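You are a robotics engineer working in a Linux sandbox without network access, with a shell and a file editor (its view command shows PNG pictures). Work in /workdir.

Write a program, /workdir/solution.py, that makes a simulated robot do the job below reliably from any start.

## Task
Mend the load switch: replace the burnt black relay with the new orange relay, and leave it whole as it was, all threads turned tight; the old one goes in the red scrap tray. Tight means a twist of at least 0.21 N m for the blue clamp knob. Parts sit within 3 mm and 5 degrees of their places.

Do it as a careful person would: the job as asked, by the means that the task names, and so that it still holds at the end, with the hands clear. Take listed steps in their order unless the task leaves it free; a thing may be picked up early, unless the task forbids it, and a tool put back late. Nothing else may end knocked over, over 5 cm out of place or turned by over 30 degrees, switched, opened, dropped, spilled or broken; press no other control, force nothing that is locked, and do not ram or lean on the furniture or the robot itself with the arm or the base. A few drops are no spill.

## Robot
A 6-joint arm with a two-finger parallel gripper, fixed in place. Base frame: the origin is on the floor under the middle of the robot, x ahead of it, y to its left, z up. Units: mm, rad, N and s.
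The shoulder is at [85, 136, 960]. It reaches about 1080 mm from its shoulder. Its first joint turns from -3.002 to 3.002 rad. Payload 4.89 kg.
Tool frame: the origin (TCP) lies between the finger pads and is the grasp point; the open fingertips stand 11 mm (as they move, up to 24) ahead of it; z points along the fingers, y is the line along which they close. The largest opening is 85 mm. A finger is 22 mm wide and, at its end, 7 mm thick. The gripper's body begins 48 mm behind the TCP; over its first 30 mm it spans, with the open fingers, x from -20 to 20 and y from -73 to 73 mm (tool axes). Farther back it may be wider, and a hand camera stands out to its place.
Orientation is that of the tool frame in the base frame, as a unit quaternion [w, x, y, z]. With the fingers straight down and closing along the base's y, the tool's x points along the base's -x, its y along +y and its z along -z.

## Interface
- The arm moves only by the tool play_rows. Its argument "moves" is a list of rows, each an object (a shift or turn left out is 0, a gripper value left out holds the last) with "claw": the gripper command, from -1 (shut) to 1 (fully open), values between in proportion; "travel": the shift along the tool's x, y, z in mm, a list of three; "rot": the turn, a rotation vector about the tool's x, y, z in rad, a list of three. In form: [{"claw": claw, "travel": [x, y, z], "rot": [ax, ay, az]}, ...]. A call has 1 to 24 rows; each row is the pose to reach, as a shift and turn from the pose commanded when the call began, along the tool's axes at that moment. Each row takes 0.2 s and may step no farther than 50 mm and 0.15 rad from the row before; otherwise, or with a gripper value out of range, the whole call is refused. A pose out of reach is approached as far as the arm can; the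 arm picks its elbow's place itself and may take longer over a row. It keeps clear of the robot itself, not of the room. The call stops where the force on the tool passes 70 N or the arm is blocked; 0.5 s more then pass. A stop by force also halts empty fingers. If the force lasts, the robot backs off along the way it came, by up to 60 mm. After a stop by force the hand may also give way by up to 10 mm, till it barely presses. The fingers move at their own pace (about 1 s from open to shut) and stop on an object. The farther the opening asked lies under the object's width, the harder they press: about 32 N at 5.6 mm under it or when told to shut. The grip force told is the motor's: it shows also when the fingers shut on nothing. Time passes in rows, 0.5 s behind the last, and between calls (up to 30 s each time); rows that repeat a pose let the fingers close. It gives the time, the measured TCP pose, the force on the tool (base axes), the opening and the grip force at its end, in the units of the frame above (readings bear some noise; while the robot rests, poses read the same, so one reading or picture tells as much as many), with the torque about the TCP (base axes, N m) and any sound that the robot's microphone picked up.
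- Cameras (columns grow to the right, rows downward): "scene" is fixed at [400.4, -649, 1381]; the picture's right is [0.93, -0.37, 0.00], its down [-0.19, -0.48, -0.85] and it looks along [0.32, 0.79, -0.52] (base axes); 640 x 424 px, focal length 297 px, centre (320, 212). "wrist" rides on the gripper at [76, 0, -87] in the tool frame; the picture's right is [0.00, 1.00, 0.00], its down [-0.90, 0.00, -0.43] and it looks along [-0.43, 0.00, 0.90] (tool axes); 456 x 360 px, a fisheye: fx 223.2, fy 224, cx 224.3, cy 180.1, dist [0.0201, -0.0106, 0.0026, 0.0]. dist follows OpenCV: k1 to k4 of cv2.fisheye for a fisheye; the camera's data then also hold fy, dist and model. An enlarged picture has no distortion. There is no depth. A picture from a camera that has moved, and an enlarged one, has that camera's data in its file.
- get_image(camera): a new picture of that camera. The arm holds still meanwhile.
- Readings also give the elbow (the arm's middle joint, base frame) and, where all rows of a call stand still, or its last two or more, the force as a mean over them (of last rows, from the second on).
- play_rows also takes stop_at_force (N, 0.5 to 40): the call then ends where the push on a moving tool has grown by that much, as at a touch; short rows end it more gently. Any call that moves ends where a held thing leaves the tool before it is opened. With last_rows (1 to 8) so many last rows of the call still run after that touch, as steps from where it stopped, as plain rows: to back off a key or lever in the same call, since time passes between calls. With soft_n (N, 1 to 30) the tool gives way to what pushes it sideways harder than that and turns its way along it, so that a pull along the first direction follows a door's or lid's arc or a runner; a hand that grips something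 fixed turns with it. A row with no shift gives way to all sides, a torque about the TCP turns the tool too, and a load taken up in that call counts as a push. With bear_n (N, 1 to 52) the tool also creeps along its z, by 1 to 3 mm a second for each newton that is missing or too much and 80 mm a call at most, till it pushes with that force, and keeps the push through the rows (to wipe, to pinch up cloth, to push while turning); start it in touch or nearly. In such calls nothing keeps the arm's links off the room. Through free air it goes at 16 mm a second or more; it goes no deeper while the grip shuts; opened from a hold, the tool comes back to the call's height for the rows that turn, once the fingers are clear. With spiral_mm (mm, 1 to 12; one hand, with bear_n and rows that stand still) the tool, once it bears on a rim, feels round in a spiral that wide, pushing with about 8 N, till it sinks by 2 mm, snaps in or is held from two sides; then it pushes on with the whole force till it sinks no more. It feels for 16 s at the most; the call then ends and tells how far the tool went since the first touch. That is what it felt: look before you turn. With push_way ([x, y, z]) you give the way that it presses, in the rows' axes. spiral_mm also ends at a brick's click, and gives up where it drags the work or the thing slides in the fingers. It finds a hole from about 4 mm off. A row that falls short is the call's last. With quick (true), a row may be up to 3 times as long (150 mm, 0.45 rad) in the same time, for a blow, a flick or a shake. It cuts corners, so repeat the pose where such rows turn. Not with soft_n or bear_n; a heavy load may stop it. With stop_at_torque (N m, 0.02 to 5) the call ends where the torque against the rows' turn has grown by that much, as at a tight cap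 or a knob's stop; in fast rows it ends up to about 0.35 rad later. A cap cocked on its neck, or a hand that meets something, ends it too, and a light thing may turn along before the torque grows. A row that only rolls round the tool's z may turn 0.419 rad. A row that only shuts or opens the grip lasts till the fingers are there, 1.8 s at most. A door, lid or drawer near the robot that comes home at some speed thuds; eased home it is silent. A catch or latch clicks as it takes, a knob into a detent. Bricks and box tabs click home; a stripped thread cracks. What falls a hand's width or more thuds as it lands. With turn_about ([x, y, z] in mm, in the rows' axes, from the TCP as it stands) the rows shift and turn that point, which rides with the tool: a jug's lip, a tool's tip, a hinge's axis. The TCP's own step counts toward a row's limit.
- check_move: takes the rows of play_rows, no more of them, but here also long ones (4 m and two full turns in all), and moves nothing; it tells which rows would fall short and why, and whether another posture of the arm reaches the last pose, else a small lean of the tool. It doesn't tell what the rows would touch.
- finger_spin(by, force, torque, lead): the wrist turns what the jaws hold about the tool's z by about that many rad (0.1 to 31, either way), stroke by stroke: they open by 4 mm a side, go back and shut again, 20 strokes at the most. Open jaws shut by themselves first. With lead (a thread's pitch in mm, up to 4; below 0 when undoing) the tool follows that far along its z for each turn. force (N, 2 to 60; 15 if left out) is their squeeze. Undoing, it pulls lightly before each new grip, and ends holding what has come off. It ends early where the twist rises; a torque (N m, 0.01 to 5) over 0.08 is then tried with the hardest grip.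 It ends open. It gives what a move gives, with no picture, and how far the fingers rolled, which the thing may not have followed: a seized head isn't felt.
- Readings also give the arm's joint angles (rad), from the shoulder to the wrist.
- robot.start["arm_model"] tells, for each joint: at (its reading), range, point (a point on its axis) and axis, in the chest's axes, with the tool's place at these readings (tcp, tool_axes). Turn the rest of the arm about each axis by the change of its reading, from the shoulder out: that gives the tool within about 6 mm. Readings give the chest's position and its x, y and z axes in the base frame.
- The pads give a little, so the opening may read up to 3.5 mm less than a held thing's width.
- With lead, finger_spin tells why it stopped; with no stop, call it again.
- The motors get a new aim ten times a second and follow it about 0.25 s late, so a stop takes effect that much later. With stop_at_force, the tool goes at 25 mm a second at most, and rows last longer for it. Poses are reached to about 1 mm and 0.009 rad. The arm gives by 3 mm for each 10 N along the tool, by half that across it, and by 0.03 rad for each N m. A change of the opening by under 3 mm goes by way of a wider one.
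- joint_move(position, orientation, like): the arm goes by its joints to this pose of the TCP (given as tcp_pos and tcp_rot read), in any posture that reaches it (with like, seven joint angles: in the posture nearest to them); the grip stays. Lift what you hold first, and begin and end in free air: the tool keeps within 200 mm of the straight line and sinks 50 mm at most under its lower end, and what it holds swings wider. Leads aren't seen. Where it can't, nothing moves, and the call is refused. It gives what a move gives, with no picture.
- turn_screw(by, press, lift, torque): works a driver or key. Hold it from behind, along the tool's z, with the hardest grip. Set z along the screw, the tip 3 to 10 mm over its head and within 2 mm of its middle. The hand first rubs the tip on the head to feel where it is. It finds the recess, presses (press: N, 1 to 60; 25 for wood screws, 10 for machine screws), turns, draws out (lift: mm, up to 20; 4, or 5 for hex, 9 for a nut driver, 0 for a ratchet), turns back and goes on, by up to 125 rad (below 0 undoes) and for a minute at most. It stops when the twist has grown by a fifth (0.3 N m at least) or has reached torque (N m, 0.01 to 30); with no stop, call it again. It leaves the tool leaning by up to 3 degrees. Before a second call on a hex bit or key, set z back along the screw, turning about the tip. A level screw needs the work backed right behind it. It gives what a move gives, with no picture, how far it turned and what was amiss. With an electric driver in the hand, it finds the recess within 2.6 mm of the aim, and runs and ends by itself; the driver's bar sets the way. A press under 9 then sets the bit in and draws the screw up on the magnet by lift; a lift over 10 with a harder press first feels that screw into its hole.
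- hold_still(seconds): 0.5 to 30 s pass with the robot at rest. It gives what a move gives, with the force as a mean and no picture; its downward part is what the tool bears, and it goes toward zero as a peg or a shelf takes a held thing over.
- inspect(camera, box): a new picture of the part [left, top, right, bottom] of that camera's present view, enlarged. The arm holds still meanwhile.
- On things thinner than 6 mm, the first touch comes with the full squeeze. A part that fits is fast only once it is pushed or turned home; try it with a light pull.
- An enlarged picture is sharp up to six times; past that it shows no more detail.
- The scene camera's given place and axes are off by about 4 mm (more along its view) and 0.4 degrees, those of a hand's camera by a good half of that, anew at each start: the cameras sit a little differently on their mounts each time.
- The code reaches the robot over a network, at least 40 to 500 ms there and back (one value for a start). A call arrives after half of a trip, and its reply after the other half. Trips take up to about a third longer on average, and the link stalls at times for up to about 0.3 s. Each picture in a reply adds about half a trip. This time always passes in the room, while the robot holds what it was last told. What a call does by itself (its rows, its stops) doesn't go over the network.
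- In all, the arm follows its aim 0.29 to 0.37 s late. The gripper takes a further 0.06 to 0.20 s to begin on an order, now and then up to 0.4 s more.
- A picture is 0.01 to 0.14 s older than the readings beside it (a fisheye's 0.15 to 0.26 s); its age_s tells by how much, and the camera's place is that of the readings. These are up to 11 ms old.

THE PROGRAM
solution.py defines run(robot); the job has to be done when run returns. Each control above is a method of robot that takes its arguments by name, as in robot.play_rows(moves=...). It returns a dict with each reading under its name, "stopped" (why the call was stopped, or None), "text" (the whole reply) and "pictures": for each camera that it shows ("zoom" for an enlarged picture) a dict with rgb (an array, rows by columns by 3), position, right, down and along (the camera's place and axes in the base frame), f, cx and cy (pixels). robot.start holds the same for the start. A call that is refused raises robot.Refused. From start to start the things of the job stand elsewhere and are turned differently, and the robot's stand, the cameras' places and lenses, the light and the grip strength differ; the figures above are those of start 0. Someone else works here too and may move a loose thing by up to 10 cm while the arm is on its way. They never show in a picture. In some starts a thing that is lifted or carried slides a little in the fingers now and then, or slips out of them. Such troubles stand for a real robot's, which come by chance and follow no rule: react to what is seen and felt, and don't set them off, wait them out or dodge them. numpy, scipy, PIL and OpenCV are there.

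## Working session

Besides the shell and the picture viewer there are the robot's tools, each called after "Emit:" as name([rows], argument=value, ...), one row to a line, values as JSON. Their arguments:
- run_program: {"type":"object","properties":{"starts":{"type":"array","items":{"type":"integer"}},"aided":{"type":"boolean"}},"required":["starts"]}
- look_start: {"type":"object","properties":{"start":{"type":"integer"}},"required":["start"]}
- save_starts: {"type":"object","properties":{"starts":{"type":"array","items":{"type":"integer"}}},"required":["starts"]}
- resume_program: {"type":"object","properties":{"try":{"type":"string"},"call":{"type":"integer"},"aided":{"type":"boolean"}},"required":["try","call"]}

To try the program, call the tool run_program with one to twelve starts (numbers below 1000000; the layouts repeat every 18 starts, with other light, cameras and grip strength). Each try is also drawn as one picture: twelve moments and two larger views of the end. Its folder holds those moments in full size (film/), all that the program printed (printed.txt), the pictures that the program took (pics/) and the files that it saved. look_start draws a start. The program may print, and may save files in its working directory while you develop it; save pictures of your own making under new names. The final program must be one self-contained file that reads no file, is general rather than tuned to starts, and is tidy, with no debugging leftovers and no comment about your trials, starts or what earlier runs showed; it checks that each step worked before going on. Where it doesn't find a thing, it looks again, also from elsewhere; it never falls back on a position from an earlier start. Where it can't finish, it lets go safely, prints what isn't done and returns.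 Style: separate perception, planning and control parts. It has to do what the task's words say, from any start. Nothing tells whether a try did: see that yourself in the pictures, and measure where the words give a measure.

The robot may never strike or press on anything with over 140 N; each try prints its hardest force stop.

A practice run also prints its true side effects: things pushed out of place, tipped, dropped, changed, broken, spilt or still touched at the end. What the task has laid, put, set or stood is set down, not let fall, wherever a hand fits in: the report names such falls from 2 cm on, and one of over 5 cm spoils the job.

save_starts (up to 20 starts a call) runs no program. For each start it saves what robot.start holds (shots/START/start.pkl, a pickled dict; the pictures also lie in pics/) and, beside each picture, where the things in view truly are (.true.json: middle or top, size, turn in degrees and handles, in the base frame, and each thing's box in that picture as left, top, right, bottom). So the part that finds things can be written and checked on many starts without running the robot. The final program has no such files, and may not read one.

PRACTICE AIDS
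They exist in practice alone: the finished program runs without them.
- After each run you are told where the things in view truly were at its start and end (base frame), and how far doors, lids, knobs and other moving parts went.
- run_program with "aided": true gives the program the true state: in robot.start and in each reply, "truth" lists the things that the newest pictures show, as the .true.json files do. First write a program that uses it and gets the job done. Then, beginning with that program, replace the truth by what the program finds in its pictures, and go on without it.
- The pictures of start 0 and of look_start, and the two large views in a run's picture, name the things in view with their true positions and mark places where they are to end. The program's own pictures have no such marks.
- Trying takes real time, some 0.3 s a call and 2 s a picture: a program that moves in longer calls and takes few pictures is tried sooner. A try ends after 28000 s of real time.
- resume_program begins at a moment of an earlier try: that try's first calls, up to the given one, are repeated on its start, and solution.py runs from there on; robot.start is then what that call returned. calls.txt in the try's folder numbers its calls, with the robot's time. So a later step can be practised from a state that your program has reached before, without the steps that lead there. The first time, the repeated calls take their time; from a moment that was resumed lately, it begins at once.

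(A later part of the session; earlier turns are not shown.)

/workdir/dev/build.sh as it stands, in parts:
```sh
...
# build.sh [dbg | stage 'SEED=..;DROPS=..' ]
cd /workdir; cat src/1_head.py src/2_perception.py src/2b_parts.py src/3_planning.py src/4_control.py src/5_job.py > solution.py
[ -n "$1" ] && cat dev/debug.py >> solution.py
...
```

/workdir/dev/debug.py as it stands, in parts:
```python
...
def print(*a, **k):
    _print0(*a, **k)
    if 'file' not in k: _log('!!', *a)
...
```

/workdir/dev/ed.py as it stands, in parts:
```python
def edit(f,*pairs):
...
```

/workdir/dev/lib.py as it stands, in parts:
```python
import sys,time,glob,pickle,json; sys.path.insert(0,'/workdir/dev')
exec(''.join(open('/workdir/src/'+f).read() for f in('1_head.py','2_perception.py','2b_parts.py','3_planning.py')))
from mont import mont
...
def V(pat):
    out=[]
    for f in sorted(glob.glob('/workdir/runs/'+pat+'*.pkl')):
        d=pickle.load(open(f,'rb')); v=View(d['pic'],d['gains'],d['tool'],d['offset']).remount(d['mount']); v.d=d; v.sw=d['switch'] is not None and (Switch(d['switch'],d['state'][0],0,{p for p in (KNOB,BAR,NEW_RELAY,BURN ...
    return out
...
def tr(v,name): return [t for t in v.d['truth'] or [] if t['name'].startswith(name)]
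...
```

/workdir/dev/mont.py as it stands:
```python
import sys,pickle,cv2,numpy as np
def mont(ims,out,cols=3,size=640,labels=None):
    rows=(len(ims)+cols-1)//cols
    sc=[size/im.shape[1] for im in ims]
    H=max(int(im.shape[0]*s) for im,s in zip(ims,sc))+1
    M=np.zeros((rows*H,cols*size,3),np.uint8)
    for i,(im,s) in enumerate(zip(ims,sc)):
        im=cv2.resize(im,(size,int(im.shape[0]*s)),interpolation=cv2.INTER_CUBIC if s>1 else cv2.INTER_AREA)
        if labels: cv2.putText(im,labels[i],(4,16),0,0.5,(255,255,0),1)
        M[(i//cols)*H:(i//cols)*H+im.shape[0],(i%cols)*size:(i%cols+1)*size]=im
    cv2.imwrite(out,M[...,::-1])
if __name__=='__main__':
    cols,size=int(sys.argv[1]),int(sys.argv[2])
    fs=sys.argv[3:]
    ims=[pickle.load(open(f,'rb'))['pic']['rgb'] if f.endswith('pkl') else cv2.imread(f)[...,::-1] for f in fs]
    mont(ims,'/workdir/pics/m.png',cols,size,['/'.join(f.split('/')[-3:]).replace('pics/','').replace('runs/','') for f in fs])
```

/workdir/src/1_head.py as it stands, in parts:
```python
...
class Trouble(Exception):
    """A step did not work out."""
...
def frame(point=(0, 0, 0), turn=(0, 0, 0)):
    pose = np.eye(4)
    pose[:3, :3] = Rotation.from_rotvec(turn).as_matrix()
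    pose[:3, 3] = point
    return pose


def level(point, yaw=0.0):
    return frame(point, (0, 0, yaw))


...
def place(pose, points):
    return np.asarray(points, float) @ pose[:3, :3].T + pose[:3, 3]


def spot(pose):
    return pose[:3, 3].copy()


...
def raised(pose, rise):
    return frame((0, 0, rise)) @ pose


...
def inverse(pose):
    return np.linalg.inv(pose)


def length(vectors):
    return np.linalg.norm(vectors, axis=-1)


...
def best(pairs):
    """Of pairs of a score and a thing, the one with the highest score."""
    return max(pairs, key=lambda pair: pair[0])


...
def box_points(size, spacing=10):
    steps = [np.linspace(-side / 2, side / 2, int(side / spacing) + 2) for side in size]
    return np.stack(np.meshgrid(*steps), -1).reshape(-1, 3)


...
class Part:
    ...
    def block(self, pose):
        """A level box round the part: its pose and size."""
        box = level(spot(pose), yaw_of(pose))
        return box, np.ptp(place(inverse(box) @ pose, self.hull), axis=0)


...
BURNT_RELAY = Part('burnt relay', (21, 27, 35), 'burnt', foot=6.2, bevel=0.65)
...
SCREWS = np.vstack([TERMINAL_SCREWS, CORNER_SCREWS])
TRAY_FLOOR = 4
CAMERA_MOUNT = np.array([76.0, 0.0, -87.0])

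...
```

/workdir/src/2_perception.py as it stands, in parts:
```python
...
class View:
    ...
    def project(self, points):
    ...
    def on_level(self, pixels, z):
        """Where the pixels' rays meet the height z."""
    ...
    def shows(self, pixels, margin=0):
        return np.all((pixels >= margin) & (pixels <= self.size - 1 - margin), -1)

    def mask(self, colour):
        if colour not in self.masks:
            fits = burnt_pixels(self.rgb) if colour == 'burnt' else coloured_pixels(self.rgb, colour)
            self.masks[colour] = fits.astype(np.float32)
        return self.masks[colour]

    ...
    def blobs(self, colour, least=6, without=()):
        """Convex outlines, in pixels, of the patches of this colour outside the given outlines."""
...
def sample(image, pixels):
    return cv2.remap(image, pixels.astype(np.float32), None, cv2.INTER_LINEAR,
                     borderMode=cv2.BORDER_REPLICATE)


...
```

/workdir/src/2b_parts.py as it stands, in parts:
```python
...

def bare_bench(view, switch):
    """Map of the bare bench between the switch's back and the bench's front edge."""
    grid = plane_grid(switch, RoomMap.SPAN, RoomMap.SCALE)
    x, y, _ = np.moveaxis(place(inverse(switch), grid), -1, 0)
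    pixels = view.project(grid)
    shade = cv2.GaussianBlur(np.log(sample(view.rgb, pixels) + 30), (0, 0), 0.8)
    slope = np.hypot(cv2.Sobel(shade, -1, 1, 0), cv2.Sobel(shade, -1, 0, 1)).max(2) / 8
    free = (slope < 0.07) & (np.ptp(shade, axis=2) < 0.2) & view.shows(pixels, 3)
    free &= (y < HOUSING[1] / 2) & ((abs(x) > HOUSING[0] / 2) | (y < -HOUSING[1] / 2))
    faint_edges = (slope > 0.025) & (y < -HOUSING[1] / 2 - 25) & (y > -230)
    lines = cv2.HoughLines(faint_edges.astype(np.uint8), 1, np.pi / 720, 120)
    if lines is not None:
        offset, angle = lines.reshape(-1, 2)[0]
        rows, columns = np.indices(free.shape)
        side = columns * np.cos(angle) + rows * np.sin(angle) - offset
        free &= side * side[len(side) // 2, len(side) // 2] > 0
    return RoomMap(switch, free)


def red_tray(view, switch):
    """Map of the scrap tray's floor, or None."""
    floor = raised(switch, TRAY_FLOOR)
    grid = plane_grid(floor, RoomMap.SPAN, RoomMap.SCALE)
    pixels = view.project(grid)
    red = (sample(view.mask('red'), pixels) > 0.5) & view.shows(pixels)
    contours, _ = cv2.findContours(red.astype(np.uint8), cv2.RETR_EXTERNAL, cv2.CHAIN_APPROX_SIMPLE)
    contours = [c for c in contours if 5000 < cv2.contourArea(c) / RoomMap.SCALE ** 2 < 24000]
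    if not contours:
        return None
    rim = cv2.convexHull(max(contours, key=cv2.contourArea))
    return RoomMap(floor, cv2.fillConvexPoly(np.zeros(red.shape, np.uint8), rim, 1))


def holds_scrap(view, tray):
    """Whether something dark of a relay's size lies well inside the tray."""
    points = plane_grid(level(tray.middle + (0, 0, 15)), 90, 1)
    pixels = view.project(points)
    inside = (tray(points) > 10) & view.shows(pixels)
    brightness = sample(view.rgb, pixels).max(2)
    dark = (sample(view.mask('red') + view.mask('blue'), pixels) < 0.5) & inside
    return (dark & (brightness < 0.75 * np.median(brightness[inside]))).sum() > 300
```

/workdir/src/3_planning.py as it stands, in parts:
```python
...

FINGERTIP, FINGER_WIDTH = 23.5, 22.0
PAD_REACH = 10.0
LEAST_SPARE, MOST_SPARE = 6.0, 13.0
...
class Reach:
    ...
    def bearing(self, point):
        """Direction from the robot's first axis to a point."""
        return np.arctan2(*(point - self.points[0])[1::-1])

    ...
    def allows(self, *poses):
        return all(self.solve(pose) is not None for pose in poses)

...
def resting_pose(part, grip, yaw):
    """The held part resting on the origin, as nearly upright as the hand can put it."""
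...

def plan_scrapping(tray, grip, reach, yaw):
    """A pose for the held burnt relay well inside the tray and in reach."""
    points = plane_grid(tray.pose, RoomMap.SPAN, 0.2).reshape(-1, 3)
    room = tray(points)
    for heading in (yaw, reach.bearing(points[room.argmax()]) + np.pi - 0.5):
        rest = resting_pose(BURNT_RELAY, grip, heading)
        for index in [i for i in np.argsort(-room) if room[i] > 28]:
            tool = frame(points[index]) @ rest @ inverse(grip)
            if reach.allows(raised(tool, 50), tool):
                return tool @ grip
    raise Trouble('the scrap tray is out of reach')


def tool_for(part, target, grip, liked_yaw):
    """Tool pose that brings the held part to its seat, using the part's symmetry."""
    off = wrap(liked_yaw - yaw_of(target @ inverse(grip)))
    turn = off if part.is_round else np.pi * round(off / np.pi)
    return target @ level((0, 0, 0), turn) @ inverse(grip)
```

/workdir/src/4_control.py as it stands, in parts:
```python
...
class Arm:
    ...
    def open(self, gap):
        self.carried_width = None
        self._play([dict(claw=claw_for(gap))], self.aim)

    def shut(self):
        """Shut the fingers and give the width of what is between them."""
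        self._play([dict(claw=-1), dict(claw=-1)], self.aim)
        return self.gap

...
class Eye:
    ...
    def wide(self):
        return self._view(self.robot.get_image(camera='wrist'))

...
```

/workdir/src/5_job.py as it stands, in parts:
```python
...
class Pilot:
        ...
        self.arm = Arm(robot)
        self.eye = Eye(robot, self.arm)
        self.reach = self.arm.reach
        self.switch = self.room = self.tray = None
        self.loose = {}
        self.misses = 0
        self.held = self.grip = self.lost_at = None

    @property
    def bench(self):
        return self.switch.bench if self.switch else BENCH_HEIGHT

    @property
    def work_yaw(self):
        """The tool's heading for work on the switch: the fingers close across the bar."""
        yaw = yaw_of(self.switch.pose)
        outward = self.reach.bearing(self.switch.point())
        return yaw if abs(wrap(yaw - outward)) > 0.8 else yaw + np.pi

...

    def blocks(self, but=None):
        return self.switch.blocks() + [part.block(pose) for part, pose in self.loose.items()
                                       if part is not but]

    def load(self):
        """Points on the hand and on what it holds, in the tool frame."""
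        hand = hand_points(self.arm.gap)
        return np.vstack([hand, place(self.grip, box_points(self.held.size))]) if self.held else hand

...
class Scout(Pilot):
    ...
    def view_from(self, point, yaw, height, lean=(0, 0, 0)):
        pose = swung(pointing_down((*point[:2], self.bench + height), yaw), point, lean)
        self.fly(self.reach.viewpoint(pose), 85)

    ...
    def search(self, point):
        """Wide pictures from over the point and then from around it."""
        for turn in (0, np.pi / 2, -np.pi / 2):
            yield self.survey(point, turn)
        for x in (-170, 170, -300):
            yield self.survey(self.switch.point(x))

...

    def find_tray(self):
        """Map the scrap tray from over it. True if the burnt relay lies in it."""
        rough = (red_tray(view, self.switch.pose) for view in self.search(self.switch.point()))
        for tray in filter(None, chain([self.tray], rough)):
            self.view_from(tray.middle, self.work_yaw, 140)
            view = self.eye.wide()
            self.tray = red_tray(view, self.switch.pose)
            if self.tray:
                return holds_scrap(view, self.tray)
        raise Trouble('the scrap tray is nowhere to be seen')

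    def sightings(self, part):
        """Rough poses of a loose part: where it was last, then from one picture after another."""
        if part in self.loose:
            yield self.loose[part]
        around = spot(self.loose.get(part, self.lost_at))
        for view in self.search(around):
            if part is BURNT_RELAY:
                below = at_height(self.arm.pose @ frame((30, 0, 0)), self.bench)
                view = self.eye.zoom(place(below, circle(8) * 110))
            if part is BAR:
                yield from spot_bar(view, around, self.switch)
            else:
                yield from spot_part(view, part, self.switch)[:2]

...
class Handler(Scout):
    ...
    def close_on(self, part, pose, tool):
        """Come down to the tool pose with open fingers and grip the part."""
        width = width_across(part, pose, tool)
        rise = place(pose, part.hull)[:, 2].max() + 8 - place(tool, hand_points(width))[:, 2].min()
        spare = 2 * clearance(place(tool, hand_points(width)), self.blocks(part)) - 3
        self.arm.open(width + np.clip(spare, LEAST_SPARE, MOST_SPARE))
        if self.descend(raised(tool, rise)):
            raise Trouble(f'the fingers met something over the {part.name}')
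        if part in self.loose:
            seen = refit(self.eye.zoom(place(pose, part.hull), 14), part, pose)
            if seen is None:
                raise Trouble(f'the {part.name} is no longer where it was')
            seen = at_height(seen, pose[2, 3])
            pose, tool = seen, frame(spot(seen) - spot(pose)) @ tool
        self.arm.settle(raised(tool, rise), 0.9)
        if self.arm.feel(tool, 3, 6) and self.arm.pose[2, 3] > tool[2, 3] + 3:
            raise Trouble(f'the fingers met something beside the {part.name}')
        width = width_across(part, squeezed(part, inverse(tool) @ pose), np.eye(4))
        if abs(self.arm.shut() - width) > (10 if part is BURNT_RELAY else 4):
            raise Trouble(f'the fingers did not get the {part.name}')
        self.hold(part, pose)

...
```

View /workdir/pics/m.png

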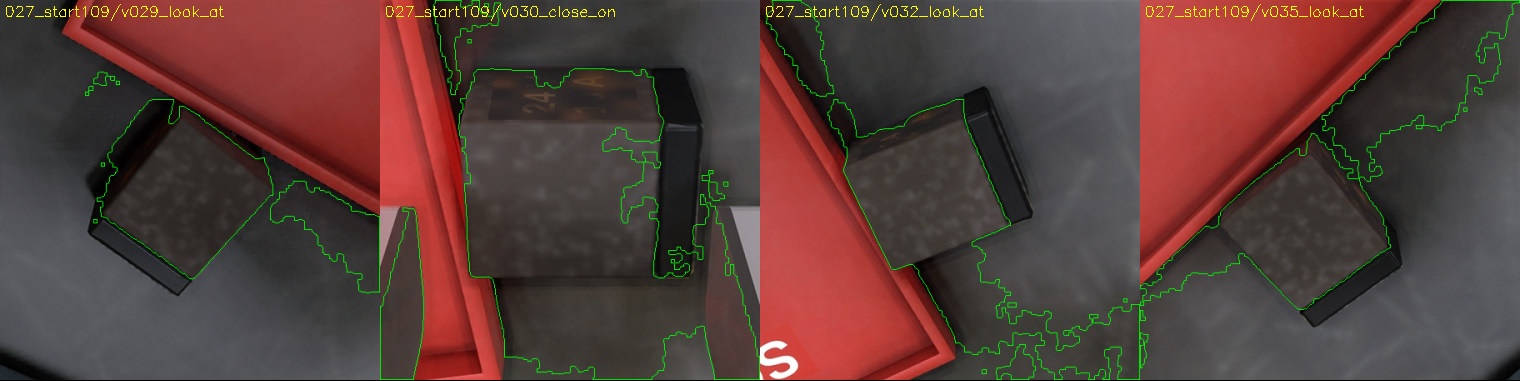

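```bash
cd /workdir; cat > /tmp/e.py <<'E'
exec(open('/workdir/dev/ed.py').read())
edit('1_head.py','TRAY_FLOOR = 4','TRAY_FLOOR, TRAY_WALL = 4, 8')
edit('2b_parts.py',
('\n    @property\n    def middle','\n\ndef bare_bench'),'',
('def red_tray',None),'''def red_tray(view, switch):
    """The scrap tray as a box about the middle of its floor, a pose and a size, or None."""
    trays = [(0, None)]
    for blob in view.blobs('red', 100):
        rim = view.on_level(blob, switch.bench + TRAY_FLOOR)[:, :2].astype(np.float32)
        centre, size, angle = cv2.minAreaRect(rim)
        pose = level((*centre, switch.bench + TRAY_FLOOR), np.radians(angle))
        if 5000 < cv2.contourArea(rim) < 24000 and length(spot(pose) - switch.point()) < 450:
            trays.append((cv2.contourArea(rim), (pose, (*size, 2 * TRAY_WALL))))
    return best(trays)[1]


def tray_points(tray, margin, spacing):
    """Points on the tray's floor that lie this far within its rim, from the middle outward."""
    pose, size = tray
    points = np.unique(box_points(np.maximum(np.subtract(size, 2 * margin), 0), spacing), axis=0)
    return place(pose, points[np.argsort(length(points))])


def holds_scrap(view, tray):
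    """Whether something dark of a relay's size lies well inside the tray."""
    pixels = view.project(tray_points(tray, 10, 1) + (0, 0, 15))[None]
    brightness = sample(view.rgb, pixels).max(2)
    dull = sample(view.mask('red') + view.mask('blue'), pixels) < 0.5
    return (dull & view.shows(pixels) & (brightness < 0.75 * np.median(brightness))).sum() > 300


''')
edit('3_planning.py',('def plan_scrapping','def tool_for'),'''def plan_scrapping(tray, grip, reach, yaw):
    """A pose for the held burnt relay well inside the tray and in reach."""
    points = tray_points(tray, 28, 8)
    for heading, point in product((yaw, reach.bearing(points[0]) + np.pi - 0.5), points):
        tool = frame(point) @ resting_pose(BURNT_RELAY, grip, heading) @ inverse(grip)
        if reach.allows(raised(tool, 50), tool):
            return tool @ grip
    raise Trouble('the scrap tray is out of reach')


''')
edit('5_job.py',
('    def blocks(self','    def load'),'''    def blocks(self, but=None):
        """The known obstacles, as boxes, for a hand that goes for the given part."""
        loose = [part.block(pose) for part, pose in self.loose.items() if part is not but]
        return self.switch.blocks() + loose + [self.tray] * (but is BURNT_RELAY)

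''',
('    def find_tray','    def sightings'),'''    def find_tray(self):
        """Make out the scrap tray from over it. True if the burnt relay lies in it."""
        rough = (red_tray(view, self.switch) for view in self.search(self.switch.point()))
        for pose, _ in filter(None, chain([self.tray], rough)):
            self.view_from(spot(pose), self.work_yaw, 140)
            view = self.eye.wide()
            tray = red_tray(view, self.switch)
            if tray and length(spot(tray[0]) - spot(pose)) > 30:
                self.view_from(spot(tray[0]), self.work_yaw, 140)
                view = self.eye.wide()
                tray = red_tray(view, self.switch)
            if tray:
                self.tray = tray
                return holds_scrap(view, tray)
        raise Trouble('the scrap tray is nowhere to be seen')

''',
('        if abs(self.arm.shut() - width)','            raise Trouble(f\'the fingers did not get'),'''        gap = self.arm.shut()
        if not any(-4 < gap - side < 1.8 for side in (part.size if part is BURNT_RELAY else [width])):
''')
E
python3 /tmp/e.py; cat > /tmp/t.py <<'E'
exec(open('/workdir/dev/lib.py').read())
for v in V('02[67]_*/v*find_tray')+V('019_*/v00[69]_survey'):
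    t=red_tray(v,v.sw); T=[x for x in v.d['truth'] if x['name'].startswith('red scrap') and 'centre' in x]; B=tr(v,'burnt')
    print(v.name, t and (np.round(spot(t[0])-T[0]['centre'],0) if T else None, np.round(t[1][:2]), holds_scrap(v,t)), B and place(inverse(v.sw.pose),B[0]['centre']).round())
E
python3 /tmp/t.py | cut -c1-150
```

```text
026_start109/v013_find_tray (array([-0.,  2., -1.]), array([126., 135.]), np.False_) [23.  1. 52.]
026_start109/v018_find_tray (array([-0.,  2., -1.]), array([126., 135.]), np.False_) [ 24. -31.  54.]
026_start109/v033_find_tray (array([-0.,  2., -1.]), array([126., 135.]), np.False_) [ 22. -31.  51.]
026_start109/v046_find_tray (array([-0.,  2., -1.]), array([126., 135.]), np.True_) [231.  -1.  21.]
026_start114/v013_find_tray (array([ 1.,  2., -1.]), array([126., 136.]), np.False_) [23. -0. 52.]
026_start114/v018_find_tray (array([ 1.,  2., -1.]), array([126., 135.]), np.False_) [114. -39.  17.]
026_start114/v029_find_tray (array([ 1.,  2., -1.]), array([126., 135.]), np.False_) [114. -41.  17.]
026_start114/v046_find_tray (array([ 1.,  2., -1.]), array([126., 135.]), np.False_) [114. -41.  17.]
026_start114/v061_find_tray (array([ 1.,  2., -1.]), array([126., 135.]), np.True_) [235.  -0.  21.]
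026_start117/v013_find_tray (array([-0.,  2., -1.]), array([127., 136.]), np.False_) [23.  1. 52.]
026_start117/v018_find_tray (array([-0.,  2., -1.]), array([126., 135.]), np.True_) [191.  -8.  14.]
026_start128/v013_find_tray (array([-0.,  2., -1.]), array([126., 135.]), np.False_) [23. -0. 52.]
026_start128/v018_find_tray (array([-0.,  2., -1.]), array([125., 135.]), np.False_) [ 73. -38.  44.]
026_start128/v035_find_tray (array([ 0.,  2., -1.]), array([125., 134.]), np.True_) [225.  -0.  14.]
027_start109/v013_find_tray (array([ 0.,  2., -1.]), array([126., 135.]), np.False_) [23.  1. 52.]
027_start109/v016_find_tray (array([-0.,  1., -1.]), array([126., 135.]), np.False_) [125.  40.  10.]
027_start109/v026_find_tray (array([-2.,  2., -1.]), array([126., 137.]), np.False_) [157.  24.  10.]
027_start109/v031_find_tray (array([-1.,  2., -1.]), array([126., 137.]), np.False_) [160.  22.  10.]
027_start109/v043_find_tray (array([-1.,  2., -1.]), array([126., 138.]), np.False_) [160.  22.  10.]
027_start109/v052_find_tray (array([ 1.,  4., -3.]), array([139., 128.]), np.False_) [242.   4.  10.]
027_start114/v013_find_tray (array([ 1.,  2., -1.]), array([126., 135.]), np.False_) [23. -0. 52.]
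027_start114/v016_find_tray (array([ 1.,  1., -1.]), array([126., 136.]), np.False_) [ 25. -39.  51.]
027_start114/v022_find_tray (array([ 1.,  1., -1.]), array([126., 136.]), np.False_) [124. -42.  13.]
027_start114/v027_find_tray (array([-0.,  2., -1.]), array([126., 135.]), np.True_) [230.   0.  17.]
027_start119/v013_find_tray (array([-0.,  1., -0.]), array([127., 135.]), np.False_) [23. -0. 51.]
027_start119/v016_find_tray (array([ 0.,  1., -0.]), array([127., 135.]), np.False_) [ 71. -42.  50.]
027_start119/v021_find_tray (array([-0.,  1., -0.]), array([127., 136.]), np.True_) [229.   1.  20.]
027_start128/v013_find_tray (array([-0.,  1., -0.]), array([126., 136.]), np.False_) [23. -0. 51.]
027_start128/v015_find_tray (array([-0.,  2., -0.]), array([126., 135.]), np.True_) [230.  -0.  20.]
019_start108/v006_survey (array([ 5., -1., -3.]), array([125., 140.]), np.True_) [23.  0. 54.]
019_start108/v009_survey (array([ 5., -1., -3.]), array([124., 140.]), np.True_) [23.  1. 54.]
019_start109/v006_survey (array([ 3., -2., -1.]), array([124., 140.]), np.True_) [23.  1. 52.]
019_start109/v009_survey (array([ 3., -1., -1.]), array([125., 140.]), np.True_) [23.  1. 52.]
019_start111/v006_survey (array([ 4., -1., -1.]), array([125., 141.]), np.True_) [23.  0. 52.]
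019_start111/v009_survey (None, array([124., 141.]), np.True_) [23.  0. 52.]
019_start112/v006_survey (array([ 4., -3., -1.]), array([126., 142.]), np.True_) [23.  1. 52.]
019_start112/v009_survey (array([ 4., -2., -1.]), array([126., 142.]), np.True_) [23.  1. 52.]
019_start113/v006_survey (array([ 4., -1., -1.]), array([125., 141.]), np.True_) [23.  0. 52.]
019_start113/v009_survey (None, array([124., 140.]), np.True_) [23.  0. 52.]
019_start114/v006_survey (array([ 4., -1., -1.]), array([125., 141.]), np.True_) [23. -0. 52.]
019_start114/v009_survey (array([ 4., -1., -1.]), array([125., 141.]), np.True_) [24. -0. 52.]
019_start115/v006_survey (array([ 4., -2., -1.]), array([126., 142.]), np.True_) [23. -0. 52.]
019_start115/v009_survey (array([ 3., -2., -1.]), array([126., 142.]), np.True_) [23. -1. 52.]
019_start117/v006_survey (array([ 4., -1., -1.]), array([125., 142.]), np.True_) [23.  1. 52.]
019_start117/v009_survey (array([ 4., -1., -1.]), array([125., 141.]), np.True_) [23.  1. 52.]
019_start119/v006_survey (array([ 4., -2., -0.]), array([126., 141.]), np.True_) [23. -0. 51.]
019_start119/v009_survey (array([ 4., -2., -0.]), array([126., 141.]), np.True_) [23. -0. 51.]
019_start122/v006_survey (array([ 4., -1., -1.]), array([125., 141.]), np.True_) [23. -0. 52.]
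019_start122/v009_survey (array([ 4., -1., -1.]), array([125., 141.]), np.True_) [23. -0. 52.]
019_start124/v006_survey (array([ 3., -1., -1.]), array([124., 140.]), np.True_) [23. -0. 52.]
019_start124/v009_survey (array([ 4., -1., -1.]), array([124., 140.]), np.True_) [23. -0. 52.]
019_start125/v006_survey (array([ 4., -1., -1.]), array([125., 142.]), np.True_) [23.  1. 52.]
019_start125/v009_survey (array([ 4., -1., -1.]), array([125., 141.]), np.True_) [23.  1. 52.]
```

```bash
cd /workdir; n=$(grep -n 'c190 ' runs/027_start109/log.txt | cut -d: -f1); tail -n +$n runs/027_start109/log.txt | sed '/== mount_new/q' | cut -c1-170;  python3 - <<'E'
exec(open('/workdir/dev/lib.py').read())
vs=V('027_start109/v05*find_tray')
mont([v.rgb.clip(0,255).astype(np.uint8) for v in vs],'pics/m.png',2,456,[v.name for v in vs])
E
```

```text
  c190  397.1 let_go>open n1 [239.5   5.4  33.2] y-45 e [ 0. -0.  0.] F [0.1 0.6 0.2] M-0.01 g 50.0   
  c191  399.0 fly>move n5 [240.9   5.6 127.4] y-45 e [ 1.3 -0.2  1.2] F [-0.2  0.  -0.2] M-0.01 g 50.0   
  c192  400.4 fly>move n3 [242.3   2.5 138.9] y-45 e [1.  0.4 1.1] F [-0.1  0.6 -0.6] M0.03 g 84.8   
v052_find_tray []
== mount_new_relay
```

View /workdir/pics/m.png

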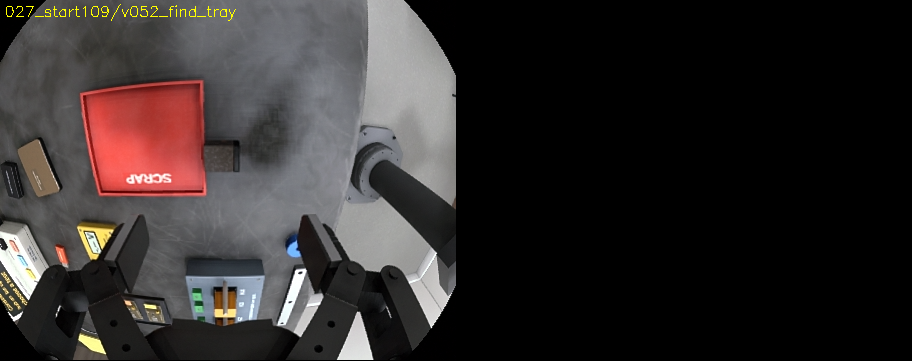

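```bash
cd /workdir; cat > /tmp/e.py <<'E'
exec(open('/workdir/dev/ed.py').read())
edit('2b_parts.py',('    pixels = view.project(tray_points','# ===') if False else ('    pixels = view.project(tray_points',None),'''    pixels = view.project(tray_points(tray, 10, 1))[None]
    fingers = view.project(place(view.tool, (FINGER_WIDTH / 2, 0, OPEN_FINGERTIP)))
    shown = view.shows(pixels) & (pixels[..., 1] < fingers[1] - 3)
    brightness = sample(view.rgb, pixels).max(2)
    dull = sample(view.mask('red') + view.mask('blue'), pixels) < 0.5
    return (shown & dull & (brightness < 0.75 * np.median(brightness))).sum() > 300


''')
edit('3_planning.py',"FINGERTIP, FINGER_WIDTH = 23.5, 22.0\n","")
edit('1_head.py',"CAMERA_MOUNT =","FINGER_WIDTH, FINGERTIP, OPEN_FINGERTIP = 22.0, 23.5, 11.0\nCAMERA_MOUNT =")
E
python3 /tmp/e.py; sed -i 's/holds_scrap(v,t)/bool(holds_scrap(v,t))/' /tmp/t.py; python3 /tmp/t.py | awk '{print $1, $0 ~ /True/}' | tr '\n' ';' | cut -c1-1700; dev/build.sh dbg
```

```text
026_start109/v013_find_tray 0;026_start109/v018_find_tray 0;026_start109/v033_find_tray 0;026_start109/v046_find_tray 1;026_start114/v013_find_tray 0;026_start114/v018_find_tray 0;026_start114/v029_find_tray 0;026_start114/v046_find_tray 0;026_start114/v061_find_tray 1;026_start117/v013_find_tray 0;026_start117/v018_find_tray 1;026_start128/v013_find_tray 0;026_start128/v018_find_tray 0;026_start128/v035_find_tray 1;027_start109/v013_find_tray 0;027_start109/v016_find_tray 0;027_start109/v026_find_tray 0;027_start109/v031_find_tray 0;027_start109/v043_find_tray 0;027_start109/v052_find_tray 0;027_start114/v013_find_tray 0;027_start114/v016_find_tray 0;027_start114/v022_find_tray 0;027_start114/v027_find_tray 1;027_start119/v013_find_tray 0;027_start119/v016_find_tray 0;027_start119/v021_find_tray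 1;027_start128/v013_find_tray 0;027_start128/v015_find_tray 1;019_start108/v006_survey 0;019_start108/v009_survey 0;019_start109/v006_survey 0;019_start109/v009_survey 0;019_start111/v006_survey 0;019_start111/v009_survey 0;019_start112/v006_survey 0;019_start112/v009_survey 0;019_start113/v006_survey 0;019_start113/v009_survey 0;019_start114/v006_survey 0;019_start114/v009_survey 0;019_start115/v006_survey 0;019_start115/v009_survey 0;019_start117/v006_survey 0;019_start117/v009_survey 0;019_start119/v006_survey 0;019_start119/v009_survey 0;019_start122/v006_survey 0;019_start122/v009_survey 0;019_start124/v006_survey 0;019_start124/v009_survey 0;019_start125/v006_survey 0;019_start125/v009_survey 0;
1909 solution.py
```

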